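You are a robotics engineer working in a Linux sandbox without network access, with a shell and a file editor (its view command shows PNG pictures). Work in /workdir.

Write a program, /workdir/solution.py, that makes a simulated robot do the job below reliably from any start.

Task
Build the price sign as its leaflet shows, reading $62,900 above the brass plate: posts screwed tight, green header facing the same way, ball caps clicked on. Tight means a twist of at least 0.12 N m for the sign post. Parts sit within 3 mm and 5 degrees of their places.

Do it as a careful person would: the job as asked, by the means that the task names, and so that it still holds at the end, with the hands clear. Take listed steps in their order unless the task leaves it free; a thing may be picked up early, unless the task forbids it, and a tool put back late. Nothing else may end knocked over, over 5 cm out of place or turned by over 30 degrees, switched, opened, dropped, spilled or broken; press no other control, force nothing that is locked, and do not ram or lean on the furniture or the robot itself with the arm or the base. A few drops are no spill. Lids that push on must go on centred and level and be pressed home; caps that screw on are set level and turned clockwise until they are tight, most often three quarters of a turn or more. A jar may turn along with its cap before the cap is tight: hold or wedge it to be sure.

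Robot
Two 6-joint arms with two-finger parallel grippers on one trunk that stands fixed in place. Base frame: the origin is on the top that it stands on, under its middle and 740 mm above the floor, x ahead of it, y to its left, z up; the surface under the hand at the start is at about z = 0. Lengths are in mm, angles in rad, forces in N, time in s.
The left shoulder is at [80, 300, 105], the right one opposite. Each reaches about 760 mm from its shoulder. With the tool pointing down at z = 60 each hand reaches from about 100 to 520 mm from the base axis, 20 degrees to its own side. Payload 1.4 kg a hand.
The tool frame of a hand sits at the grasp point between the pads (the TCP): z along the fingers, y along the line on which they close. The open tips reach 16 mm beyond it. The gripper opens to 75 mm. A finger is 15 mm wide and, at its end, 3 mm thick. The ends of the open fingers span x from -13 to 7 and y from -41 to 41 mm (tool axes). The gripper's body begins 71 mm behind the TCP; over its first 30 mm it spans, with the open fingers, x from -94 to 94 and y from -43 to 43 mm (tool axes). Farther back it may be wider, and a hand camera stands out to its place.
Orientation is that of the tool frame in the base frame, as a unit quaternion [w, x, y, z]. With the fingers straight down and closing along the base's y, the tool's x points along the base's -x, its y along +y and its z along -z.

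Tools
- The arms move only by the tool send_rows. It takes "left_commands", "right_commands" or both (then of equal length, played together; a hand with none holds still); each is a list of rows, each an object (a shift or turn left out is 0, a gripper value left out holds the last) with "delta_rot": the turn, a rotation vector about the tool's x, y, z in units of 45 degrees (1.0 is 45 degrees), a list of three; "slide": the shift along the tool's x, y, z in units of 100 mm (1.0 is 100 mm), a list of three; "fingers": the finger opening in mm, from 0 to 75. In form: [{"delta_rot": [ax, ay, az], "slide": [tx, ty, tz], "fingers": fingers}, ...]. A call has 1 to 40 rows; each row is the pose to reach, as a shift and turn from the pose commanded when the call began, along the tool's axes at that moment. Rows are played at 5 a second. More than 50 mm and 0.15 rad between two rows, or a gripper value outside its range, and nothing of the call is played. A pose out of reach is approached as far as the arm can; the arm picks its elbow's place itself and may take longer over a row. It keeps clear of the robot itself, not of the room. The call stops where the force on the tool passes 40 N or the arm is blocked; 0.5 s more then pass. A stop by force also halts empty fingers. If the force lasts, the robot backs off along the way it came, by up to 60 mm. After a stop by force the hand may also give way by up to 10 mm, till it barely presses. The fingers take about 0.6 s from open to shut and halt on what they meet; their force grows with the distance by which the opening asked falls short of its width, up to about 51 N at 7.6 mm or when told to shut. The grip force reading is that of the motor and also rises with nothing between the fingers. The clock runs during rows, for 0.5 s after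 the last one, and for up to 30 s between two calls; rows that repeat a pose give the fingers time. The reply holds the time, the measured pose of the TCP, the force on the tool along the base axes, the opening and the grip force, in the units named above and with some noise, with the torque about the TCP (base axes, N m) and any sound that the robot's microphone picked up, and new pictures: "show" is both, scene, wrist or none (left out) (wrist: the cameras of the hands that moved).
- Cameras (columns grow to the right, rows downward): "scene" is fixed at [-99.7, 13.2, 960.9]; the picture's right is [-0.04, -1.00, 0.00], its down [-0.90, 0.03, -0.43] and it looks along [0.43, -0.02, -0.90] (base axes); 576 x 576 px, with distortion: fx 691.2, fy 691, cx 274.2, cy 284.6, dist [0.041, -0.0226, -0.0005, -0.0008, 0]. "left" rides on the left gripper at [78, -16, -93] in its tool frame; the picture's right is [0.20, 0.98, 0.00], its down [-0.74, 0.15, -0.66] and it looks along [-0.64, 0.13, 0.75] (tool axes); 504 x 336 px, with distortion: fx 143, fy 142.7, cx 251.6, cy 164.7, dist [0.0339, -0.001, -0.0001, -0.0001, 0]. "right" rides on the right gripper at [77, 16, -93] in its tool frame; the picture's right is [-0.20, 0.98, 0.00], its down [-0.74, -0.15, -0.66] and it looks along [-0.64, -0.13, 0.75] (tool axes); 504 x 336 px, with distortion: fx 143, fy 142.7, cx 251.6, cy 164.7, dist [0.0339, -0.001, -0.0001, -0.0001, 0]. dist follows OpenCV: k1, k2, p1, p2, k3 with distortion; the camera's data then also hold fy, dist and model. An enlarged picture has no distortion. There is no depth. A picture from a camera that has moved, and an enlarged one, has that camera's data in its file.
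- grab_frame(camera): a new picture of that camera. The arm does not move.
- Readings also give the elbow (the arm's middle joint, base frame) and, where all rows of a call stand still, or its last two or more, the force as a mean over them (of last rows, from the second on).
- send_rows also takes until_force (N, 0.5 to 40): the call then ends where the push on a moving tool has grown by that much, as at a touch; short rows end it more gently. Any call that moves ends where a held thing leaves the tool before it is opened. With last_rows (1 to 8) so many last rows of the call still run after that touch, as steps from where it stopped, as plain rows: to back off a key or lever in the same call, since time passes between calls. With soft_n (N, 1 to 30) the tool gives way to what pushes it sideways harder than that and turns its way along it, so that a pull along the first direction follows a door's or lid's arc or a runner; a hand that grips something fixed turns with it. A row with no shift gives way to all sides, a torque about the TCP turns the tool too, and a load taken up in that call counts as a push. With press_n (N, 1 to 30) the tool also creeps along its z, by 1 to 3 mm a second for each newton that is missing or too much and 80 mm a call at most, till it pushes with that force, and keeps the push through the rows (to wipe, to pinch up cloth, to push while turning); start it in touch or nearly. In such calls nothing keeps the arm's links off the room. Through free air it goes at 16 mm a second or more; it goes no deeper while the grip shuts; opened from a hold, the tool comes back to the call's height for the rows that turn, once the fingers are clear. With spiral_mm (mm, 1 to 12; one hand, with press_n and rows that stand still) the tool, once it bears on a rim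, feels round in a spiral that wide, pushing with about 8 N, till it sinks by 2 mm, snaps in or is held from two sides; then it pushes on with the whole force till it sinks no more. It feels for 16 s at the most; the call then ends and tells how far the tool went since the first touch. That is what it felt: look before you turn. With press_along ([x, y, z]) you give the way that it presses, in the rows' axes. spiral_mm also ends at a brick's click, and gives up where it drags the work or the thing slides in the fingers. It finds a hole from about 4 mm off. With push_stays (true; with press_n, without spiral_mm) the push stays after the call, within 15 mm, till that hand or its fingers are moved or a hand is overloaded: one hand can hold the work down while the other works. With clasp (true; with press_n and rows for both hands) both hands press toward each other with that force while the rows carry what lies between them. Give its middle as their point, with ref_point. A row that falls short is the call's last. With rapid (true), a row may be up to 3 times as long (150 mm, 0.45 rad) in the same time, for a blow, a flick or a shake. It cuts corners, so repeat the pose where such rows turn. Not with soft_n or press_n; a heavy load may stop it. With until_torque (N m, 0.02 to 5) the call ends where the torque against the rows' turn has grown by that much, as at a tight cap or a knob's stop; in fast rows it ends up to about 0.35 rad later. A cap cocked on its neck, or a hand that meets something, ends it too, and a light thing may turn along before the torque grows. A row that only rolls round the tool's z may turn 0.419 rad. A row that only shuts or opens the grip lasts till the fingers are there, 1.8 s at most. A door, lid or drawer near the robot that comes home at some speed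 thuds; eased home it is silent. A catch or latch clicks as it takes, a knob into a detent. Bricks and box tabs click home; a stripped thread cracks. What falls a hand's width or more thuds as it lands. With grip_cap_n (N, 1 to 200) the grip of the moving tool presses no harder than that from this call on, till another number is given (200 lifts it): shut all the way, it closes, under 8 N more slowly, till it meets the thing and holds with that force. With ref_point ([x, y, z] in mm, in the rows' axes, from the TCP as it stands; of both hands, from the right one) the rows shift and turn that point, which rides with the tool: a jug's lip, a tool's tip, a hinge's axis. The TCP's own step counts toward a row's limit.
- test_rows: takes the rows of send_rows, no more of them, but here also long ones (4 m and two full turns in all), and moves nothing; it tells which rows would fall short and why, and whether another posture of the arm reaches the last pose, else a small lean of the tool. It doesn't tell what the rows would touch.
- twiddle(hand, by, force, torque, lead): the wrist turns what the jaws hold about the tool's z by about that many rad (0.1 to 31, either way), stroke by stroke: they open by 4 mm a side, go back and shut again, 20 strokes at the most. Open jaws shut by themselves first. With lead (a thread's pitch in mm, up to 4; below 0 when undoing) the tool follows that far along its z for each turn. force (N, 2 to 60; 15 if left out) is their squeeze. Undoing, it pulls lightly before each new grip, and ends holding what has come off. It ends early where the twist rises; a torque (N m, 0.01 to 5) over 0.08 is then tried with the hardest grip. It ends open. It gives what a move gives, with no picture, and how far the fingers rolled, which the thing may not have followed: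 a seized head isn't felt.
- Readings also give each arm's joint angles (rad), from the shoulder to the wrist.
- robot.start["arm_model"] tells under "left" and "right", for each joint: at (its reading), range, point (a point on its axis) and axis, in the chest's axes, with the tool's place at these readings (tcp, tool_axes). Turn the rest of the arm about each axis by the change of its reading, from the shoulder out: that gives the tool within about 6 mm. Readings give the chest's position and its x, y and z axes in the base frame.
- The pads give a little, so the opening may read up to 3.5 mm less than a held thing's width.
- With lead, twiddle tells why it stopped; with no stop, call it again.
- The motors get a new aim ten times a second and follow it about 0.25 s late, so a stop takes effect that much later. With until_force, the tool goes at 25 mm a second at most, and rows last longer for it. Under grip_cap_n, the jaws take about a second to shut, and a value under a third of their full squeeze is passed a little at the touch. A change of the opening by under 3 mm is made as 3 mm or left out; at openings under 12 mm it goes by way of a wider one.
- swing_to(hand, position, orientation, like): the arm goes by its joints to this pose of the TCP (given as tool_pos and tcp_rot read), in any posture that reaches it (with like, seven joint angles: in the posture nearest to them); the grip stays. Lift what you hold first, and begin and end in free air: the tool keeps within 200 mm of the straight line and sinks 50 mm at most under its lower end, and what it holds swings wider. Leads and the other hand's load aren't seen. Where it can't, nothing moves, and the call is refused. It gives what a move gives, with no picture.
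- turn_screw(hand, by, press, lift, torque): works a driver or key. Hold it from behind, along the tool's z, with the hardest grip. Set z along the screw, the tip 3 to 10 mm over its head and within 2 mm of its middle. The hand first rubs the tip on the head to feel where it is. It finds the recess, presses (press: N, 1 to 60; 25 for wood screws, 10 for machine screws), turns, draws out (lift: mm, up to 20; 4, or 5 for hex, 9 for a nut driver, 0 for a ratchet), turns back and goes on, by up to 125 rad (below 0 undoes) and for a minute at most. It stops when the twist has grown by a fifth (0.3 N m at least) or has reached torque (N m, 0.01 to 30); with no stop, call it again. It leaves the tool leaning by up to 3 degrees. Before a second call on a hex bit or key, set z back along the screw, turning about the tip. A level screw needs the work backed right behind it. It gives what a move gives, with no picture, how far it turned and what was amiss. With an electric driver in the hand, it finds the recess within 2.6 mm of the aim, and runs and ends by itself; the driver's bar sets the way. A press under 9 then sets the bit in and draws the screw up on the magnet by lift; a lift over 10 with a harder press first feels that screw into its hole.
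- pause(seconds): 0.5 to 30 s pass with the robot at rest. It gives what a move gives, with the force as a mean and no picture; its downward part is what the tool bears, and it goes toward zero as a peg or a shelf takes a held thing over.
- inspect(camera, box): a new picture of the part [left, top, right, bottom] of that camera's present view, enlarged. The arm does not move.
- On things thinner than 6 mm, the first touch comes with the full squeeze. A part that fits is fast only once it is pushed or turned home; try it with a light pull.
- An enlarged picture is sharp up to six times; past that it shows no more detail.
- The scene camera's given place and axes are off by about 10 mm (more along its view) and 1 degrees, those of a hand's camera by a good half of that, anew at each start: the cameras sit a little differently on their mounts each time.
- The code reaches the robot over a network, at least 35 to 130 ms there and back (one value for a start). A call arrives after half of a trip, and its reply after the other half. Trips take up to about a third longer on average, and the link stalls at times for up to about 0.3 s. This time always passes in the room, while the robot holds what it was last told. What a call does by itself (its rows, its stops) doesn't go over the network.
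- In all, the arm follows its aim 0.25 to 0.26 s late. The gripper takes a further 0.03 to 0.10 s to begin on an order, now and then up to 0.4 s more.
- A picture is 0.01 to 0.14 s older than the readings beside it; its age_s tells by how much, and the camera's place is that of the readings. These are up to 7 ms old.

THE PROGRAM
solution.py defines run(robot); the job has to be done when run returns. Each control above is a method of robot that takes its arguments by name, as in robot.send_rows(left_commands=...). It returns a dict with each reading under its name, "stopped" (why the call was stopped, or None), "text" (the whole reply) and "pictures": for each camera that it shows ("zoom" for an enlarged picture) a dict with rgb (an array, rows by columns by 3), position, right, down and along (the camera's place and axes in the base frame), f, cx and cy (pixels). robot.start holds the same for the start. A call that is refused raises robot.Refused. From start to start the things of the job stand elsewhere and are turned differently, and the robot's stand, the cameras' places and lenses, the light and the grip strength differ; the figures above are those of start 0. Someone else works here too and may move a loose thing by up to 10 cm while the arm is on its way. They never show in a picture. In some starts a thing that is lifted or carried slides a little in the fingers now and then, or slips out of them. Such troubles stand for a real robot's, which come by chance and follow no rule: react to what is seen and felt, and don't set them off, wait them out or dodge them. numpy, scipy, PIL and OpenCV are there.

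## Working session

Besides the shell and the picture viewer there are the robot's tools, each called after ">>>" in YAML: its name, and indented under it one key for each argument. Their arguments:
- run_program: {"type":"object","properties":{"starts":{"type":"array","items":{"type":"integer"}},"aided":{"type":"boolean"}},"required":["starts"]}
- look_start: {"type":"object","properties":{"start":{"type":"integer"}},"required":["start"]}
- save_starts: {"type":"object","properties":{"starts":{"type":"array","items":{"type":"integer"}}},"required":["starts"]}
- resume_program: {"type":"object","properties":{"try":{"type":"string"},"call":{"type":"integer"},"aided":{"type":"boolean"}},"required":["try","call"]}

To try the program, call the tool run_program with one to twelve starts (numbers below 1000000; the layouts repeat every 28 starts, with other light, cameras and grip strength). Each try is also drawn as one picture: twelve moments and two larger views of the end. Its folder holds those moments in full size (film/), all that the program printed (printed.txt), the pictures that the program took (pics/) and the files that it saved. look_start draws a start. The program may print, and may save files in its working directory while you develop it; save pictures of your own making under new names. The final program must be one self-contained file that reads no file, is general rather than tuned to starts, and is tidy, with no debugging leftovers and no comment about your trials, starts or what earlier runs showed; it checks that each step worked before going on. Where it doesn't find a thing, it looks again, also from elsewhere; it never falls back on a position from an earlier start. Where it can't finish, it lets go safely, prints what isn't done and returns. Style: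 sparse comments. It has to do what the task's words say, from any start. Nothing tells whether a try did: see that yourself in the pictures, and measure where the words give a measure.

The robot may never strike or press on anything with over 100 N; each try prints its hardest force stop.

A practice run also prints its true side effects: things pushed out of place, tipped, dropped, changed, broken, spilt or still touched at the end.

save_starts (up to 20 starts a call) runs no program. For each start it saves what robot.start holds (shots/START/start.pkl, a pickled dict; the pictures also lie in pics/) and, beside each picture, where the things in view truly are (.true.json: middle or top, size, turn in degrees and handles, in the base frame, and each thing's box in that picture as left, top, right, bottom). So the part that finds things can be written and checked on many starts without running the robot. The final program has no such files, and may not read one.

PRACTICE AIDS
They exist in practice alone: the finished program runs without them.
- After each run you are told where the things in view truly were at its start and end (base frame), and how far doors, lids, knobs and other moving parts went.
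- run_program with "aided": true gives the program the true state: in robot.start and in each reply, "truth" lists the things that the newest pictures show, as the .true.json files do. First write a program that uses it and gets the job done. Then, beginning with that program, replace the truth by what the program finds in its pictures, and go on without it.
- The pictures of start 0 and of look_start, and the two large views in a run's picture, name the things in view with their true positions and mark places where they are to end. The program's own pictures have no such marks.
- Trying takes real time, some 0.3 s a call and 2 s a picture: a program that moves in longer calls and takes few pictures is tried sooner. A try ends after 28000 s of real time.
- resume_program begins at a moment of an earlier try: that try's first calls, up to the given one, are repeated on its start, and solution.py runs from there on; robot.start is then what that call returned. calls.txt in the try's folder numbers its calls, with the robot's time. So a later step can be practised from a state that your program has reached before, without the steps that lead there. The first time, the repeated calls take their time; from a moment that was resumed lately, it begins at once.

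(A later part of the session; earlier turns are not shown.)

```bash
cd /workdir && cat src/g_bench.py src/h_plan.py
```

```text
# ---------------------------------------------------------------- finding the things

class Trouble(Exception):
    """A step did not work out."""


class Bench:
    """The cameras, the arms and the things on the table."""

    def __init__(self, robot):
        self.robot, self.belief, self.dice = robot, Belief(), np.random.default_rng(0)
        self.arms = [Arm(robot, self.belief, side) for side in ("left", "right")]
        self.scene = Camera(self.belief, "scene", robot.start["pictures"]["scene"])
        self.plinth, self.rack, self.leaflet, self.header, self.trunk = (
            Thing(self.belief, kind) for kind in (PLINTH, RACK, LEAFLET, HEADER, TRUNK))
        self.posts, self.caps, self.tiles = ([Thing(self.belief, kind) for _ in range(count)]
                                             for kind, count in ((POST, 2), (CAP, 2), (TILE, 8)))
        self.trunk.attach(self.belief, np.eye(4), 0)
        for k, tile in enumerate(self.tiles):
            tile.attach(self.rack, rack_slot(k), IN_SLOT)
        self.things = [self.leaflet, self.plinth, self.rack, self.header, *self.posts, *self.caps, *self.tiles]

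    def other(self, arm):
        return self.arms[arm is self.arms[0]]

    def located(self):
        return [thing for thing in self.things if thing.located] + [self.trunk]

    def landmarks(self, wide):
        """The things that tell a hand's camera where it is; a wide view also uses the loose ones."""
        built = [part for part in (*self.posts, self.header) if part.parent is self.plinth]
        loose = [part for part in (self.header, *self.posts, *self.caps) if wide and part.parent is self.belief]
        return [self.plinth, self.rack, *built, *loose]

    def blockers(self):
        return self.located() + [part for arm in self.arms for part in (arm, *arm.fingers.values())]

    def shoot(self, camera, reply=None):
        if not reply or camera.name not in reply["pictures"]:
            reply = self.robot.grab_frame(camera=camera.name)
        return Picture(reply["pictures"][camera.name], camera)

    def zoom(self, camera, pts, most=6., border=1.15):
        """An enlarged picture that takes in the points."""
        size = camera.lens.size
        px = np.clip(camera.lens.pixels(pts), 0, size)
        half = size * np.clip((border * np.ptp(px, axis=0) / size).max(), 1 / most, 0.99) / 2
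        middle = np.clip((px.min(0) + px.max(0)) / 2, half, size - half)
        corners = np.r_[middle - half, middle + half].round().astype(int)
        return Picture(self.robot.inspect(camera=camera.name, box=corners.tolist())["pictures"]["zoom"], camera)

    def observe(self, pictures, things, doubt=None):
        things = [thing for thing in dict.fromkeys(things) if thing.located]
        shares = self.belief.observe(pictures, things, self.blockers(), doubt)
        snap(pictures, things, self)  #dbg
        return shares

    def freedom(self, thing):
        """How a thing may have shifted on the table or in the fingers."""
        if thing.parent is self.belief:
            return on_table(7, 2 + 100 / thing.shape.radius)
        return ROLLING if thing.kind is CAP else SLIDING

    def check(self, pictures, things, landmarks=()):
        """Like observe, but loose things whose outline fits badly are tried again from other poses nearby."""
        belief, before = self.belief, self.belief.state()
        shares = self.observe(pictures, [*things, *landmarks])
        doubtful = [t for t in things if shares.get(t, 1) < 0.65 and (t.parent is belief or t.parent in self.arms)]
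        if not doubtful:
            return shares
        belief.restore(before)
        self.observe(pictures, [thing for thing in (*things, *landmarks) if thing not in doubtful])
        for thing in doubtful:
            base, trials = belief.state(), []
            for reach in (0, 0.01, 0.7, 0.7, 1, 1, 1.5, 1.5, 2, 2)[:10 if thing.parent in self.arms else 4]:
                belief.restore(base)
                thing.loosen(self.freedom(thing) * (reach > 0))
                belief.x[thing.at] += reach * self.freedom(thing) * self.dice.normal(size=6)
                share = belief.observe(pictures, [thing], self.blockers()).get(thing, 0)
                trials.append((share - 0.15 * (reach > 0) * (share < 0.75), share, belief.state()))
                if share > 0.75:
                    break
            _, shares[thing], state = max(trials, key=lambda trial: trial[0])
            belief.restore(state if shares[thing] > SEEN else base)
            log("  RETRIED", thing.name, [round(float(trial[1]), 2) for trial in trials])  #dbg
        snap(pictures, things, self)  #dbg
        return shares

    def hidden(self, eye, pts, but):
        return np.any([b.hides(b.pose, eye, pts) for b in self.blockers() if b not in but], 0)

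    def unexplained(self, pic, but=None):
        """A mask of the pixels that show free table within the job's area, or things not yet located."""
        grid = np.mgrid[4:pic.size[1]:8, 4:pic.size[0]:8][::-1].transpose(1, 2, 0)
        spots = pic.on_plane(grid.reshape(-1, 2), 30)
        free = (spots[:, 0] > -30) & (norm(spots, axis=1) < 1100)
        if self.leaflet.located:
            free &= (apply(inv(self.leaflet.pose), spots)[:, 1] < 45) & (np.abs(spots[:, 1]) < 520)
        for part in self.arms:
            free &= ~part.hides(part.pose, pic.pose[:3, 3], spots)
        free = cv2.resize(free.reshape(grid.shape[:2]).astype(np.uint8), None, fx=8, fy=8, interpolation=cv2.INTER_NEAREST)
        free = window(free, (0, 0), pic.size) > 0
        for thing in self.located():
            if thing not in (self.leaflet, self.trunk, but):
                free &= cv2.dilate(pic.mask(thing.shape, thing.pose).astype(np.uint8), np.ones((5, 5))) == 0
        return free

    def votes(self, pic, kind, but=None, material=None):
        material = material or ("paper" if kind is TILE else kind.shape.material)
        against = 0.15 if kind in (PLINTH, RACK, LEAFLET) else 0.5
        return ((pic.likeness(material) - against) / (1 - against) * self.unexplained(pic, but)).astype(np.float32)

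    def forget_moved(self, pic):
        """Drop the places of things on the table, and of those that a hand missed, unless the scene camera sees them."""
        for thing in self.things[1:]:
            if not thing.located or thing.parent in self.arms or (thing.seen and thing.parent is not self.belief):
                continue
            if thing.shape.radius > 100 and thing.parent is self.belief:
                slid = best_overlap(pic, self.votes(pic, thing.kind, thing), thing.shape, thing.pose, 120)[2]
                log("slid", thing.name, (slid - thing.pose)[:3, 3].round(1))  #dbg
                if norm((slid - thing.pose)[:3, 3]) > 12:
                    thing.lose()
                    continue
            if self.check([self.zoom(self.scene, thing.points())], [thing]).get(thing, thing.seen) < SEEN:
                thing.lose()
            thing.seen = True

    def search(self, pic):
        """Locate those missing things that the picture shows."""
        for thing in (self.leaflet, self.plinth, self.rack, self.header):
            if not thing.located:
                self.search_large(pic, thing)
        for group, material in ((self.posts + self.caps, "bright brass"), (self.tiles, "paper")):
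            tried = []
            for _ in range(10):
                missing = [thing for thing in group if thing.parent is None]
                if not missing:
                    break
                spots = [px for px in patches(pic, self.votes(pic, missing[0].kind, None, material), 90)
                         if all(norm(px - old) > 3 for old in tried)]
                if not spots:
                    break
                tried.append(spots[0])
                self.search_small(pic, spots[0], missing)

    def search_large(self, pic, thing):
        votes = self.votes(pic, thing.kind)
        trials = [best_pose(pic, votes, thing.kind, px) for px in patches(pic, votes, 1000)[:3]]
        for gain, fill, T in sorted(trials, key=lambda trial: -trial[0])[:2]:
            log("large", thing.name, round(gain), round(fill, 2), T[:3, 3].round(), round(yaw_of(T) / DEG))  #dbg
            if fill < 0.2:
                continue
            if T[:3, 0] @ thing.rel[:3, 0] < 0:
                T = T @ turn(Z, np.pi)
            thing.attach(self.belief, T, on_table(40, 4))
            if thing is self.leaflet:
                return
            close = self.zoom(pic.camera, thing.points())
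            if self.observe([close], [thing], doubts(4, 2, 2, 1, 0.7, 1)).get(thing, 0) > SEEN:
                self.read(close, thing)
                return
            thing.parent = None

    def search_small(self, pic, px, missing):
        spot = pic.on_plane(px, 30)
        if not within_job(spot):
            return
        close = self.zoom(pic.camera, spot + 45 * np.r_[np.eye(3), -np.eye(3)], most=6 if pic.camera is self.scene else 3)
        votes = self.votes(close, missing[0].kind)
        kinds = [TILE] if missing[0].kind is TILE else [POST, CAP]
        gain, fill, T, kind = max(((*best_pose(close, votes, kind, close.pixels(spot)), kind) for kind in kinds),
                                  key=lambda trial: trial[0])
        thing = next((thing for thing in missing if thing.kind is kind), None)
        log("small", kind.name, round(gain), round(fill, 2), T[:3, 3].round(), T[:3, 2].round(2))  #dbg
        if thing and fill > 0.5:
            thing.attach(self.belief, T, on_table(40, 8), apply(T, thing.shape.centre))
            if self.observe([close], [thing], doubts(1, 1, 1, 3, 3, 3)).get(thing, 0) < SEEN:
                thing.parent = None
            else:
                self.read(close, thing)

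    def read(self, pic, thing):
        if thing.kind is TILE:
            self.read_tile(pic, thing)
        elif thing.kind is HEADER:
            self.read_header(pic, thing)

    @staticmethod
    def read_header(pic, header):
        """Tell the header's front, which bears light lettering, from its plain back."""
        for side in (np.eye(4), turn(Z, np.pi)):
            face = pic.face(header.pose @ side, (-73, 73), -4, (19, 38))
            if face is not None:
                dark, light = np.percentile(face.mean(-1), [20, 85])
                log("header text", light / dark)  #dbg
                if not 1.35 < light / dark < 2:
                    header.redefine(side if light > 1.5 * dark else side @ turn(Z, np.pi))
                    header.sign = HEADING
                return

    def shows_plate(self, pic):
        face = pic.face(self.plinth.pose, (-45, 45), -36, (-4, 32), least=0.03)
        log("plate", face is not None and np.median(pic.likeness("plate", face), 1).max())  #dbg
        return face is not None and np.median(pic.likeness("plate", face), 1).max() > 0.3

    @staticmethod
    def read_tile(pic, tile):
        """Find a tile's sign, and with it its front and its top; one that lies on its face has its foot tapered."""
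        middle, readings = shift(*tile.shape.centre), []
        flips = [np.eye(4), *(middle @ turn(axis, np.pi) @ inv(middle) for axis in (X, Y, Z))]
        for flip in flips:
            face = pic.face(tile.pose @ flip, (-21, 21), -4, (14, 66))
            if face is not None:
                readings.append((*read_glyph(face), flip))
        sign, fit, flip = max(readings, key=lambda reading: reading[1], default=(None, 0, None))
        if fit > 0.75:
            tile.sign = sign
            tile.redefine(flip)
        elif readings and fit < 0.45 and abs(tile.pose[2, 1]) > 0.7:
            flips = [flip for flip in flips if (tile.pose @ flip)[2, 1] > 0]
            taper = end_taper(pic.face(tile.pose @ flips[0] @ turn(Z, np.pi), (-25, 25, 0.25), -4, (-3, 69, 0.25)))
            log("  taper", taper)  #dbg
            if 0.8 < abs(taper) < 4:
                tile.sign = tile.former_sign
                tile.redefine(flips[int(taper < 0)])


def within_job(spot):
    return abs(spot[1]) < 520 and 0 < spot[0] < 620


# ---------------------------------------------------------------- planning

Site = namedtuple("Site", "anchor rel entry grasps", defaults=[None])
Hold = namedtuple("Hold", "cost spin out")
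SLACK = 25


def level_spins(kind, T, grasp, step=15, slope=0.15):
    """The turns of a round part about its axis that leave the closing line level and the fingers pointing down."""
    spins = np.array([turn(Z, angle) for angle in np.arange(0, 360 if kind.round else 1, step) * DEG])
    tools = T @ spins @ grasp
    return spins[(np.abs(tools[:, 2, 1]) < slope) & (tools[:, 2, 2] < -0.05)]


def prices(holds):
    return {key: hold.cost for key, hold in holds.items()}


class Planner:
    """Chooses hands, grasps, viewpoints and routes that keep clear of everything."""

    def __init__(self, bench):
        self.bench, self.dice, self.foreseen = bench, bench.dice, []

    def gaps(self, pts, ignore=(), slack=0):
        """How far points are from the located things and from the sides of the job's area."""
        things = [(thing.shape, thing.pose) for thing in self.bench.located() if thing not in ignore]
        across = [thing.pose[1, 3] for thing in self.bench.located()]
        side = np.minimum(max(320, max(across) + 80) - pts[:, 1], pts[:, 1] - min(-320, min(across) - 80))
        side = side + 3 * slack
        gaps = np.minimum(np.maximum(side, pts[:, 2] - 75), np.maximum(side + 110, pts[:, 2] - 170))
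        gaps = np.maximum(gaps, 190 - pts[:, 0])
        for shape, T in things + self.foreseen:
            gaps = np.minimum(gaps, shape.distance(apply(inv(T), pts)))
        return gaps

    def room(self, arm, q, gap, ignore=(), other_q=None, slack=0):
        """The least clearance of an arm and of what it holds, for each row of joint angles."""
        centres, radii = arm.balls(q, gap)
        own = arm.own_room(q, centres[:, radii < 45], radii[radii < 45])
        if arm.held and arm.held not in ignore:
            T = arm.forward(q)[0] @ arm.held.rel
            centres = np.concatenate([centres, arm.held.shape.skin @ T[:, :3, :3].transpose(0, 2, 1) + T[:, None, :3, 3]], 1)
            radii = np.r_[radii, np.zeros(len(arm.held.shape.skin))]
        pts = centres.reshape(-1, 3)
        gaps = np.minimum(self.gaps(pts, [arm.held, *ignore], slack), pts[:, 2])
        other = self.bench.other(arm)
        balls, sizes = other.balls(other.q if other_q is None else other_q, other.gap)
        column = other.chain.points[0] * [(1, 1, 1), (1, 1, 0.3)]
        balls, sizes = np.r_[balls[sizes > 8], column], np.r_[sizes[sizes > 8], 50, 50]
        gaps = np.minimum(gaps, (cdist(pts, balls) - sizes).min(1) + slack)
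        return np.minimum(2 * own + slack, (gaps.reshape(len(q), -1) - radii).min(1))

    def way_out(self, thing, T, entry):
        """Two shifts from a pose: up and out of its seat, then to where the thing can be carried off."""
        for height, aside in itertools.product(entry + np.arange(16, 100, 12), (0, -24, 24)):
            offset = height * Z + aside * unit(T[:3, 1] * (1, 1, 0))
            if self.gaps(apply(T, thing.shape.skin) + offset, [thing]).min() >= 13:
                break
        return height * Z, offset

    @staticmethod
    def strain(arm, tools):
        """Joint angles for tool poses, and a cost that grows toward the joints' limits and with the reach."""
        q = arm.inverse(tools)
        margin, reach = arm.margin(q), norm(tools[..., :2, 3] - arm.chain.points[0, :2], axis=-1)
        cost = (2 * ramp(-margin, -0.25, 0) ** 2 + 4 * ramp(reach, 350, 750) ** 2 + 4 * ramp(-reach, -260, -60) ** 2
                + 0.5 * (q[..., 5] / 2) ** 2 + 0.5 * (q[..., 4] - np.pi / 2) ** 2)
        for barred in arm.barred:
            cost = np.where(np.abs(q - barred).max(-1) < 0.2, np.inf, cost)
        return q, np.where(margin > 0.05, cost, np.inf)

    def holds(self, thing, T, entry, allowed=None, askew=False, slack=0):
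        """For each arm and grasp, the cheapest way to hold a thing at T and to lift it from there.

        A lying cap may be taken askew by its ball. Where nothing else serves, the hand may come closer
        to the robot, which checks that itself.
        """
        found, out, top = {}, self.way_out(thing, T, entry), apply(T, thing.shape.pts)[:, 2].max()
        for arm, (k, grasp) in itertools.product(self.bench.arms, enumerate(thing.kind.grasps)):
            held = thing is arm.held and k == thing.grasp
            tool = inv(thing.rel) if held else grasp.pose
            spins = level_spins(thing.kind, T, tool, slope=0.15 if thing.kind.round and not held else 0.6)
            if not len(spins) or (allowed and k not in allowed):
                continue
            slants = np.array([0, -16, 16, -32, 32, -45, 45] if askew and thing.kind is CAP and T[2, 2] < 0.5 else [0]) * DEG
            swings = [shift(z=BALL) @ turn(T[2, :3], slant) @ shift(z=-BALL) for slant in slants]
            spins, slants = np.concatenate([swing @ spins for swing in swings]), np.repeat(slants, len(spins))
            tools = T @ spins @ tool
            above = self.lifted(arm, tools, top + ABOVE - tools[0, 2, 3])
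            stages = [shift(*offset) @ tools for offset in (-min(entry, 12) * Z, 0 * Z, *out)] + [above]
            q, cost = self.strain(arm, np.stack(stages, 1))
            cost = grasp.cost + cost.max(1) + 14 * np.abs(slants) + slack / 4
            rows = np.flatnonzero(np.isfinite(cost))
            if not len(rows):
                continue
            room = self.room(arm, q[rows, 1:].reshape(-1, 6), grasp.width + OPENING, [thing], self.bench.other(arm).rest, slack)
            room = room.reshape(-1, 4)
            cost[rows] += np.where((room > [1, 3, 6, 6]).all(1), 3 * ramp(-room[:, 1:].min(1), -25, 0) ** 2, np.inf)
            best = cost.argmin()
            if np.isfinite(cost[best]):
                found[arm, k] = Hold(cost[best], spins[best], out)
        return found or ({} if slack or not askew else self.holds(thing, T, entry, allowed, askew, SLACK))

    def relays(self, thing, starts, ends):
        """Sites where a thing held in one of the ways starts can be set down and be taken in one of the ways ends."""
        bench, kind, sites = self.bench, thing.kind, []
        if kind is TILE:
            taken = [tile.rel[0, 3] for tile in bench.tiles if tile.parent is bench.rack and tile is not thing]
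            sites = [(0, Site(bench.rack, rack_slot(k), 11)) for k in range(8)
                     if all(abs(rack_slot(k)[0, 3] - x) > 20 for x in taken)]
        places = np.array([shift(x, y) for x in range(120, 481, 30) for y in range(-330, 331, 30)])
        wanted, rated = (25 if kind is HEADER else 60), []
        for rest, yaws in kind.rests if kind is CAP else kind.rests[:1]:
            for yaw in np.arange(0, 360 if len(yaws) > 1 else 1, 15 if kind is HEADER else 30) * DEG:
                stance = turn(Z, yaw) @ rest
                skin = apply(stance, thing.shape.skin[::3])
                free = self.gaps((places[:, None, :3, 3] + skin).reshape(-1, 3), [thing]).reshape(len(places), -1).min(1)
                spots, costs = places[free > 14] @ stance, {}
                for arm, k in {*starts, *ends}:
                    tools = spots[:, None] @ level_spins(kind, stance, kind.grasps[k].pose, 45) @ kind.grasps[k].pose
                    costs[arm, k] = kind.grasps[k].cost + self.strain(arm, tools)[1].min(1, initial=np.inf)
                cramped = 3 * ramp(-free[free > 14], -wanted, 0)
                come, go = (np.min([ways[key] + costs[key] for key in ways], 0) for ways in (starts, ends))
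                total = come + np.minimum(go, 50) + cramped
                rated += [(total[k] + 0.3 * rank, cramped[k], spots[k]) for rank, k in enumerate(np.argsort(total)[:8])]
        rated.sort(key=lambda entry: entry[0])
        return sites + [(cramped + 3 * (kind is TILE), Site(bench.belief, T, 0)) for _, cramped, T in rated]

    def onward(self, thing, site, starts, direct=True):
        """The cheapest of the given holds to go on with, and the site and hold that it leads to next.

        A relay from which the site cannot be reached either is the last resort, the roomier the better.
        """
        def at(site):
            return self.holds(thing, site.anchor.pose @ site.rel, site.entry, site.grasps)

        ends, useful = at(site) or self.holds(thing, site.anchor.pose @ site.rel, site.entry, site.grasps, slack=SLACK), 0
        plans = [(starts[key] + ends[key].cost, key, site, ends[key]) for key in starts if key in ends and direct]
        if starts and ends and min((plan[0] for plan in plans), default=np.inf) > 6 + min(starts.values()):
            for extra, relay in self.relays(thing, starts, prices(ends)):
                there = at(relay)
                rest = min((there[key].cost + ends[key].cost for key in there if key in ends), default=90 - len(there))
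                plans += [(starts[key] + there[key].cost + rest + extra + 3, key, relay, there[key])
                          for key in starts if key in there]
                useful += bool(there.keys() & starts and there.keys() & ends)
                if useful == 10:
                    break
        return min(plans, key=lambda plan: plan[0], default=None)

    def aside(self, thing, starts):
        """The first relay where a thing held in one of the ways starts can be set down: the way, the site, the hold."""
        for _, site in self.relays(thing, starts, starts):
            there = self.holds(thing, site.anchor.pose @ site.rel, site.entry)
            if keys := there.keys() & starts:
                key = min(keys, key=lambda key: starts[key] + there[key].cost)
                return key, site, there[key]
        return None

    @staticmethod
    def lifted(arm, tools, height, most=25):
        """Tool poses lifted by that much; they lean outward where the joints need it."""
        across = unit(np.cross(tools[:, :3, 3] - arm.chain.points[0], Z))
        tries = np.array([shift(z=height) @ tools for _ in range(0, most, 8)])
        for lean, poses in zip(range(0, most, 8), tries):
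            poses[:, :3, :3] = Rotation.from_rotvec(across * lean * DEG).as_matrix() @ tools[:, :3, :3]
        return tries[np.minimum(arm.margin(arm.inverse(tries)), 0.08).round(2).argmax(0), np.arange(len(tools))]

    def above(self, arm, tool, thing):
        return self.lifted(arm, tool[None], thing.points()[:, 2].max() + ABOVE - tool[2, 3])[0]

    def raised(self, arm, q, height):
        higher = arm.inverse(self.lifted(arm, arm.forward([q])[0], height, 70)[0])
        return higher if arm.margin(higher) > 0.04 else q

    def route(self, arm, goal, gap, margin=22):
        """Joint angles that lead clear to the goal."""
        start = arm.q
        ends = self.room(arm, np.array([start, goal]), gap)

        def rate(path):
            q = np.vstack([np.linspace(a, b, int(np.abs(b - a).max() / 0.04) + 2) for a, b in zip(path, path[1:])])
            T, points, axes = arm.forward(q)
            steps = norm(np.diff(T[:, :3, 3], axis=0), axis=1) + 40 * norm(np.diff(q, axis=0), axis=1)
            way = np.r_[0, np.cumsum(steps)]
            need = np.minimum(margin, np.minimum(ends[0] + 0.12 * way, ends[1] + 0.12 * way[::-1]) - 2.5)
            ahead = ((points[:, 4] - points[:, 0]) * np.cross(axes[:, 1], Z)).sum(1)
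            room = np.where(ahead > min(60, *ahead[[0, -1]] - 10), self.room(arm, q, gap), -99)
            risk = 3 * ramp(-room, -50, 0) + 2 * ramp(-T[:, 2, 3], -170, -90)
            return max(0, (need - room).max()), steps @ (1 + risk[1:]), room.min()

        lifts = [[self.raised(arm, q, max(least, level - arm.forward(q)[0][2, 3]))
                  for least, level in ((0, 0), (0, 130), (25, 170), (50, 210), (90, 260))] for q in (start, goal)]
        rated = [(rate(path), path) for path in ([start, *pair, goal] for pair in zip(*lifts))]
        wanted = 0 if any(score[0] == 0 for score, _ in rated) else 3
        for _ in range(400):
            if sum(score[0] == 0 for score, _ in rated) >= wanted:
                break
            a, b = (self.dice.choice(options) for options in lifts)
            via = a + self.dice.uniform() * (b - a) + self.dice.normal(0, 0.35, 6)
            via = self.raised(arm, via, self.dice.uniform(0, 120))
            if arm.margin(via) > 0.04:
                rated.append((rate([start, a, via, b, goal]), [start, a, via, b, goal]))
        (lack, _, least), path = min(rated, key=lambda entry: entry[0])
        log("  route", len(path), len(rated), "lack", round(lack, 1), "ends", ends.round(1))  #dbg
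        if lack and least < min(margin / 4, ends.min() - 5):
            arm.barred.append(goal)
            raise Trouble("there is no clear way for the arm")
        return path

    def vantage(self, arm, pts, facing=Z, near=130, margin=40, but=()):
        """Joint angles from which the hand's camera sees points well, from the side that they face."""
        middle, count = pts.mean(0), 12000
        away = unit(self.dice.normal(size=(count, 3)) + Z + facing)
        eye = middle + away * self.dice.uniform(near, near + 300, (count, 1))
        right = unit(np.cross(away, self.dice.normal(size=(count, 3))))
        cameras = np.tile(np.eye(4), (count, 1, 1))
        cameras[:, :3] = np.stack([right, np.cross(-away, right), -away, eye], -1)
        cameras = cameras @ turn(X, -22 * DEG)
        seen = (pts - eye[:, None]) @ cameras[:, :3, :3]
        x, y = (seen[..., :2] / np.maximum(seen[..., 2:], 1)).transpose(2, 0, 1)
        q = arm.inverse(cameras @ inv(arm.camera.rel))
        good = ((np.abs(x) < 1.3) & (y > -0.95) & (y < -0.08)).all(1) & (away @ facing > 0.18) & (arm.margin(q) > 0.1)
        cost = norm(eye - middle, axis=1) / np.maximum(away @ facing, 0.01) ** 0.7 + 25 * norm(q - arm.q, axis=1)
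        best = np.flatnonzero(good)[np.argsort(cost[good])][:2000]
        for k in best[self.room(arm, q[best], arm.gap) > margin] if len(best) else ():
            if not self.bench.hidden(eye[k], pts, [arm, *arm.fingers.values(), *but]).any() and arm.reaches(q[k]):
                return q[k]
        return None
```

```bash
cd /workdir && cat src/c_chain.py src/d_parts.py src/e_belief.py
```

```text
# ---------------------------------------------------------------- kinematics

class Chain:
    """The kinematics of one arm as its model gives them; all methods take batches."""

    JOINTS = [0, 1, 3, 4, 5, 6]

    def __init__(self, start, side):
        model = start["arm_model"][side]
        chest = pose(np.array(start["chest axes"], float).T, start["chest position"])
        self.at = np.array(model["at"])[self.JOINTS]
        self.limits = np.array(model["range"])[self.JOINTS].T
        self.points = apply(chest, np.array(model["point"])[self.JOINTS])
        self.axes = unit(np.array(model["axis"])[self.JOINTS] @ chest[:3, :3].T)
        self.home = pose(upright(chest[:3, :3] @ np.array(model["tool_axes"]).T), apply(chest, model["tcp"]))
        p, a = self.points, self.axes
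        self.wrist = p[5] + a[5] * ((p[4] - p[5]) @ a[5])

    def forward(self, q, base=np.eye(4)):
        """The tool's pose, and a point and the direction of each joint's axis."""
        q = np.asarray(q, float)
        T = np.broadcast_to(base, q.shape[:-1] + (4, 4))
        points, axes = [], []
        for j, (p, a) in enumerate(zip(self.points, self.axes)):
            points.append(T[..., :3, :3] @ p + T[..., :3, 3])
            axes.append(T[..., :3, :3] @ a)
            angle, K = (q[..., j] - self.at[j])[..., None, None], skew(a)
            link = np.zeros(T.shape)
            link[..., :3, :3] = np.eye(3) + np.sin(angle) * K + (1 - np.cos(angle)) * (K @ K)
            link[..., :3, 3], link[..., 3, 3] = p - link[..., :3, :3] @ p, 1
            T = T @ link
        return T @ self.home, np.stack(points, -2), np.stack(axes, -2)

    def inverse(self, T):
        """Joint angles with the elbow up; not a number where the pose is out of reach."""
        p, a = self.points, self.axes
        ahead = unit(np.cross(a[1], Z))
        side = np.cross(Z, ahead)
        move = T @ inv(self.home)
        wrist = move[..., :3, :3] @ self.wrist + move[..., :3, 3] - p[0]
        bearing = np.arctan2(wrist @ side, wrist @ ahead)
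        c, s = np.cos(bearing), np.sin(bearing)
        roll = move[..., :3, :3] @ a[5]

        def plane(v):
            return v @ ahead + 1j * v[..., 2]

        def turned(v):
            return c * (v @ ahead) + s * (v @ side) + 1j * v[..., 2]

        pitch = -np.angle(turned(roll) / plane(a[5]))
        across = np.arcsin(np.clip(c * (roll @ side) - s * (roll @ ahead), -1, 1))
        upper, fore = plane(p[2] - p[1]), plane(p[3] - p[2])
        span = turned(wrist) - plane(self.wrist - p[3]) * np.exp(-1j * pitch) - plane(p[1] - p[0])
        cosine = (abs(span) ** 2 - abs(upper) ** 2 - abs(fore) ** 2) / (2 * abs(upper) * abs(fore))
        elbow = np.arccos(np.where(abs(cosine) < 0.985, cosine, np.nan)) + np.angle(fore / upper)
        with np.errstate(invalid="ignore"):
            shoulder = -np.angle(span / (upper + fore * np.exp(-1j * elbow)))
        q = self.at + np.stack([bearing * np.sign(a[0, 2]), shoulder, elbow, pitch - shoulder - elbow,
                                (across - np.arcsin(a[5] @ side)) * np.sign(np.cross(a[4], a[5]) @ side), 0 * c], -1)
        short = self.forward(q)[0]
        q[..., 5] += np.sign(a[5] @ self.home[:3, 2]) * np.arctan2((short[..., :3, 1] * T[..., :3, 0]).sum(-1),
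                                                                  (short[..., :3, 0] * T[..., :3, 0]).sum(-1))
        return q

    def margin(self, q):
        return np.nan_to_num(np.minimum(q - self.limits[0], self.limits[1] - q).min(-1), nan=-9.)


# ---------------------------------------------------------------- the parts and the gripper

PRICE, HEADING = "$62900", "heading"
PLINTH_TOP, SLOT_FLOOR, RACK_FLOOR, STUD_X = 26, 12.5, 5, 162
POST_FOOT, POST_SHOULDER, POST_TOP, BAR, BALL = 26.8, 69, 93, 12, 24.5
OPENING, ABOVE = 22, 28
DOWN = pose(np.diag([-1., 1, -1]))

# The strokes on a tile's face: x from its middle and z from its foot, in turn.
GLYPHS = {
    "$": [[1, 59, 1, 22], [10, 50, 5, 53, -4, 53, -9, 48, -5, 43, 6, 39, 10, 33, 6, 28, -4, 28, -9, 32]],
    "0": [[0, 57, 6, 55, 10, 47, 10, 35, 6, 27, 0, 24, -6, 27, -11, 35, -11, 47, -6, 55, 0, 57]],
    "1": [[-7, 50, 1, 57, 1, 24]],
    "2": [[-14, 51, -10, 56, -3, 57, 3, 54, 5, 48, 2, 41, -14, 25, 5, 25], [14, 26, 12, 20]],
    "3": [[-9, 53, -3, 57, 5, 56, 9, 50, 7, 44, -1, 42, 7, 40, 11, 33, 7, 26, -1, 24, -9, 29]],
    "4": [[5, 24, 5, 57, -11, 34, 11, 34]],
    "5": [[9, 56, -8, 56, -9, 42, 0, 45, 8, 42, 10, 35, 7, 27, 0, 24, -6, 25, -10, 29]],
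    "6": [[7, 57, 0, 57, -6, 53, -10, 44, -11, 34, -7, 27, 0, 24, 7, 27, 11, 34, 7, 41, 0, 43, -7, 41, -11, 34]],
    "7": [[-10, 56, 10, 56, -3, 24]],
    "8": [[0, 42, -8, 47, -7, 54, 0, 57, 7, 54, 8, 47, 0, 42, -10, 36, -8, 27, 0, 24, 8, 27, 10, 36, 0, 42]],
    "9": [[-7, 24, 0, 25, 6, 28, 10, 37, 11, 48, 7, 55, 0, 57, -7, 55, -11, 48, -7, 41, 0, 39, 7, 41, 11, 48]],
}

Grasp = namedtuple("Grasp", "pose width cost back")
Kind = namedtuple("Kind", "name shape rests grasps round", defaults=((), False))


def slot_rims(count, pitch, z):
    rims = []
    for x, s in itertools.product((np.arange(count) - (count - 1) / 2) * pitch, (-1, 1)):
        rims.append([(x - 21.6, s * 4.6, z), (x + 21.6, s * 4.6, z), -s * Y])
        rims.append([(x + s * 21.6, -4.6, z), (x + s * 21.6, 4.6, z), -s * X])
    return rims


def lying(shape, T, count):
    """A resting pose on the table and the headings to try for it."""
    return shift(z=-apply(T, shape.pts)[:, 2].min()) @ T, np.arange(count) * 2 * np.pi / count


def grasps(z, width, tilts, spins=(0,), back=0., cost=0.):
    """Grasps round the point z of a part's axis, from its top, tilted about the closing line."""
    return [Grasp(shift(z=z) @ turn(Z, spin * DEG) @ DOWN @ turn(Y, tilt * DEG) @ shift(z=-back), width,
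                  cost + (tilt / 45) ** 2 * (not back), back) for spin in spins for tilt in tilts]


def make_kinds():
    level, along = np.eye(4), np.arange(0, 180, 4) * DEG
    plinth = Shape((box((-180, 180), (-36, 36), (3.3, PLINTH_TOP)), "red"),
                   *[(lathe((4, PLINTH_TOP), (4, 36.5), (3, 38), x=x), "brass") for x in (-STUD_X, STUD_X)],
                   rims=slot_rims(6, 47, PLINTH_TOP))
    rack = Shape((box((-215, 215), (-24.1, 24.1), (0, 16)), "wood"), rims=slot_rims(8, 52, 16))
    leaflet = Shape((Solid([(x, y + t, z) for x in (-210, 210) for t in (0, 3) for y, z in ((0, 0), (130, 266))]), "paper"))
    tile = Shape((box((-21, 21), (-4, 4), (0, 66)), "white"))
    gable = Solid([(x, y, z) for y in (-4, 4) for x, z in ((-125, BAR), (125, BAR), (125, 44), (-125, 44), (0, 80))])
    header = Shape((box((-180, 180), (-16, 16), (0, BAR)), "green"), (gable, "green"))
    post = Shape((lathe((10.7, 0), (10.7, 12), (10, POST_SHOULDER)), "brass"),
                 (lathe((4, POST_SHOULDER), (4, 91.5), (3, POST_TOP)), "brass"))
    cap = Shape((lathe((10.4, 0), (10.4, 12.5), (7, 16)), "brass"),
                (lathe((7, 15), (12.3, 22), (12.5, 27.5), (9.5, 32), (3, 36)), "brass"))
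    endwise = [grasp._replace(pose=grasp.pose @ turn(Z, np.pi / 2)) for grasp in grasps(18, 36, (-85, 85), back=7, cost=2)]
    edgewise = [grasp for z in (52, 30) for tilt, back in ((65, 15.7), (47, 17.2))
                for grasp in grasps(z, 42, (-tilt, tilt), (90, 270), back, cost=8 + (z < 40))]
    return (Kind("plinth", plinth, [(level, along)]),
            Kind("rack", rack, [(level, along)]),
            Kind("leaflet", leaflet, [(level, np.arange(-120, -59, 4) * DEG)]),
            Kind("tile", tile, [(level, along[::3]), lying(tile, turn(X, np.pi / 2), 16)],
                 grasps(60, 8, (0, -15, 15, -30, 30), (0, 180)) + edgewise),
            Kind("header", header, [(level, along)], grasps(58, 8, (0, -12, 12, -24, 24, -36, 36), (0, 180))),
            Kind("post", post, [(level, [0]), lying(post, turn(Y, np.pi / 2), 24)],
                 grasps(66, 20, [0]) + grasps(45, 20, (-55, 55, -90, 90), back=8, cost=1), True),
            Kind("cap", cap, [lying(cap, turn(Y, 85 * DEG), 24), (level, [0])],
                 grasps(BALL, 25, [s * tilt for tilt in (15, 32, 50, 60, 72, 85, 100, 115, 130, 145) for s in (-1, 1)], back=7)
                 + endwise, True))


PLINTH, RACK, LEAFLET, TILE, HEADER, POST, CAP = make_kinds()


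def finger_kind(side):
    def section(z, back, front, thick, bevel):
        return [(back, 0, z), (front + bevel, side * min(bevel, 1), z), (front, side * thick, z),
                (back, side * min(thick, 5), z)]

    tip, middle, root = section(16, -5.5, 6, 3, 0), section(-13, -26.5, 7, 8, 3), section(-35, -37, 8, 16.5, 0)
    return Kind("finger", Shape((Solid(tip + middle), "dark"), (Solid(middle + root), "dark")), ())


FINGERS = {side: finger_kind(side) for side in (-1, 1)}
FINGER_BALLS = np.array([(x, y, z, r) for z, y, r, xs in (
    (14, 1.5, 2, (-4, 4)), (7, 2, 3, (-9, 4)), (-1, 3, 3.5, (-14, -5, 4)), (-13, 4, 5, (-22, -9, 4)),
    (-24, 6, 7, (-29, -13, 2)), (-36, 8, 9, (-45, -30, -15, 0)), (-47, 9, 11, (-64, -44)),
    (-59, 9, 13, (-83, -58, -32, -4))) for x in xs], float)
PALM_BALLS = np.array([(x, y, -86, 16) for x in (-79, -55, -31, -7) for y in (-28, 0, 28)]
                      + [(-43, 0, -118, 44), (25, 0, -100, 16), (50, 0, -100, 16)])
TRUNK = Kind("trunk", Shape((lathe((52, 0), (52, 95), sides=8), "dark"), (box((-200, 24), (-24, 24), (95, 500)), "dark")), ())


def rack_slot(k):
    return shift((k - 3.5) * 52, 0, RACK_FLOOR)


def plinth_slot(k):
    return shift((k - 2.5) * 47, 0, SLOT_FLOOR)


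# ---------------------------------------------------------------- what is believed about poses

SEEN, BIAS = 0.4, 0.8


class Belief:
    """A Kalman filter over the errors of all frames: cameras, arms and things. It is also the world's frame."""

    pose, located = np.eye(4), True

    def __init__(self):
        self.x, self.P = np.zeros(0), np.zeros((0, 0))

    def rates(self):
        return np.zeros((6, len(self.x)))

    def enrol(self, count):
        self.x, self.P = np.pad(self.x, (0, count)), np.pad(self.P, (0, count))
        return np.arange(len(self.x) - count, len(self.x))

    def fade(self, at, keep, sigma):
        """Keep that share of some errors and add new doubt to them."""
        self.x[at] *= keep
        self.P[at] *= np.reshape(keep, (-1, 1))
        self.P[:, at] *= keep
        self.P[at, at] += np.square(sigma)

    def observe(self, pictures, things, blockers, doubt=None):
        """Learn from the outlines of things; tells for each thing in view what share of its outline was found."""
        prior, failed, things = self.x, {}, list(things)
        while things:
            self.x = prior
            P, shares = self.align(pictures, things, blockers, doubt)
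            log("  saw", {t.name: round(float(s), 2) for t, s in shares.items()})  #dbg
            worst = min(shares, key=shares.get, default=None)
            if worst is None or shares[worst] > SEEN:
                self.P = P
                return failed | shares
            failed[worst] = shares[worst]
            things = [thing for thing in shares if thing is not worst]
        self.x = prior
        return failed

    def state(self):
        return self.x.copy(), self.P.copy()

    def restore(self, state):
        self.x, self.P = (part.copy() for part in state)

    def align(self, pictures, things, blockers, doubt):
        prior, P, shares = self.x, self.P, {}
        for width in (1, 0.65, 0.4, 0.22, 0.1, 0.03):
            placed = [(blocker, blocker.pose) for blocker in blockers]
            terms = [Sighting(pic, thing, placed, width, doubt, P * (width < 1)) for pic in pictures for thing in things]
            things = [thing for thing in things if sum(t.sought for t in terms if t.thing is thing) >= 12]
            terms = [term for term in terms if term.thing in things]
            if not terms:
                self.x = prior
                return self.P, {}
            for tight in (1, 0.6, 0.4):
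                H, weight, pull, blur = zip(*(term.linearise(tight) for term in terms))
                H, weight, blur = np.vstack(H), block_diag(*weight), np.diag(np.concatenate(blur) ** 2)
                gain = self.P @ H.T @ inv(np.eye(len(H)) + weight @ (H @ self.P @ H.T + blur))
                self.x = prior + gain @ (weight @ H @ (self.x - prior) - np.concatenate(pull))
            P = self.P - gain @ weight @ H @ self.P
        for thing in things:
            mine = [term for term in terms if term.thing is thing]
            shares[thing] = sum(term.fitting() for term in mine) / sum(term.sought for term in mine)
        return (P + P.T) / 2, shares


class Sighting:
    """The edges that one picture shows of one thing."""

    def __init__(self, pic, thing, blockers, width, doubt, P):
        self.pic, self.thing = pic, thing
        T, H = self.relative()
        doubt = H @ (thing.belief.P * width ** 2 + P) @ H.T if doubt is None else np.diag(np.square(doubt * width))
        eye, place = pic.pose[:3, 3], thing.pose

        def hidden(pts):
            pts = apply(place, pts)
            return np.any([b.hides(B, eye, pts) for b, B in blockers if b is not thing] + [np.zeros(len(pts))], 0)

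        found, self.sought = find_edges(pic, T, thing.shape, doubt, hidden)
        self.p, tangent, self.px, self.normal = found[:4]
        self.reach, self.scatter = found[4][:, 0], found[5][:, 0]
        lines = np.c_[tangent, np.cross(self.p, tangent)].round(1)
        self.lines = (np.unique(lines, axis=0)[:, None] == lines).all(-1)

    def relative(self):
        """The thing's pose in the camera's frame, and how its twist there depends on the errors."""
        T = self.thing.pose
        return inv(self.pic.pose) @ T, adjoint(inv(T)) @ (self.thing.rates() - self.pic.camera.rates())

    def misfit(self, T):
        return ((self.pic.project(apply(T, self.p)) - self.px) * self.normal).sum(1)

    def linearise(self, tight):
        T, H = self.relative()
        r, J = self.misfit(T), pixel_rates(self.pic, T, self.p, self.normal)
        spread = np.maximum(self.scatter, 0.3 * tight * self.reach)
        w = 1 / (1 + (r / (1.5 * spread)) ** 2) ** 2 / (2.5 * spread) ** 2
        both, on_line = np.c_[J, r], self.lines * w
        shared = on_line @ both / np.sqrt(on_line.sum(1) + 1 / (BIAS * (self.lines * self.scatter).max(1, initial=0)) ** 2)[:, None]
        sums = both.T @ (w[:, None] * both) - shared.T @ shared
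        blur = 0.08 + 0.15 * norm(T[:3, 3]) / self.pic.f[0]
        return H, sums[:6, :6], sums[:6, 6], blur * np.repeat([1, 1 / self.thing.shape.radius], 3)

    def fitting(self):
        return (np.abs(self.misfit(self.relative()[0])) < 3 * self.scatter).sum()


def doubts(x, y, z, about_x, about_y, about_z):
    return np.array([x, y, z, about_x * DEG, about_y * DEG, about_z * DEG])


def on_table(slide, spin):
    return doubts(slide, slide, 0, 0, 0, spin)


IN_SLOT = doubts(0.4, 0.4, 0.3, 1.5, 0.3, 0.7)
SCREWED = doubts(0.1, 0.1, 0.7, 0.1, 0.1, 0)
GRIPPED = doubts(0.7, 0.3, 0.7, 0.5, 1.5, 0.5)
SLIDING = doubts(4, 0.3, 4, 1, 8, 1)
ROLLING = doubts(2.5, 1, 2.5, 12, 12, 12)


class Frame:
    """A pose that rides on a parent frame; its error is a twist along the parent's axes about a pivot."""

    def __init__(self, belief):
        self.belief, self.at, self.parent = belief, belief.enrol(6), None
        self.pivot, self.rest = np.eye(4), turn(Z, -np.pi / 2)

    def attach(self, parent, rel, sigma, pivot=None):
        self.parent, self.pivot = parent, shift(*(rel[:3, 3] if pivot is None else pivot))
        self.rest = inv(self.pivot) @ rel
        self.belief.fade(self.at, 0, sigma)

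    def loosen(self, sigma):
        self.belief.fade(self.at, 1, sigma)

    @property
    def located(self):
        return self.parent is not None and self.parent.located

    @property
    def rel(self):
        return self.pivot @ twist(self.belief.x[self.at]) @ self.rest

    @property
    def pose(self):
        return self.parent.pose @ self.rel

    def rates(self):
        """How the world twist of this frame depends on the errors."""
        J = self.parent.rates()
        J[:, self.at] = adjoint(self.parent.pose @ self.pivot @ shift(*self.belief.x[self.at[:3]]))
        return J


class Thing(Frame):
    def __init__(self, belief, kind):
        super().__init__(belief)
        self.kind, self.shape, self.name = kind, kind.shape, kind.name
        self.sign = self.former_sign = self.grasp = self.site = None
        self.seen = True

    def lose(self):
        self.former_sign, self.seen = self.sign or self.former_sign, True
        self.parent = self.sign = self.site = None

    def points(self):
        return apply(self.pose, self.shape.pts)

    def redefine(self, turned):
        """Relabel the sides of a symmetric thing."""
        self.rest = self.rest @ turned

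    def hides(self, T, eye, pts):
        back = inv(T)
        return self.shape.hides(apply(back, eye), apply(back, pts))


class Camera(Frame):
    """The scene camera, or the camera of an arm."""

    def __init__(self, belief, name, shot, arm=None):
        super().__init__(belief)
        self.name, self.arm, self.table = name, arm, table_colour(shot["rgb"])
        self.mount = inv(arm.read) @ camera_pose(shot) if arm else camera_pose(shot)
        self.attach(arm or belief, self.mount, doubts(6, 6, 6, 0.6, 0.6, 0.6) if arm else doubts(10, 10, 16, 1, 1, 1))
        self.lens = Picture(shot, self)
```

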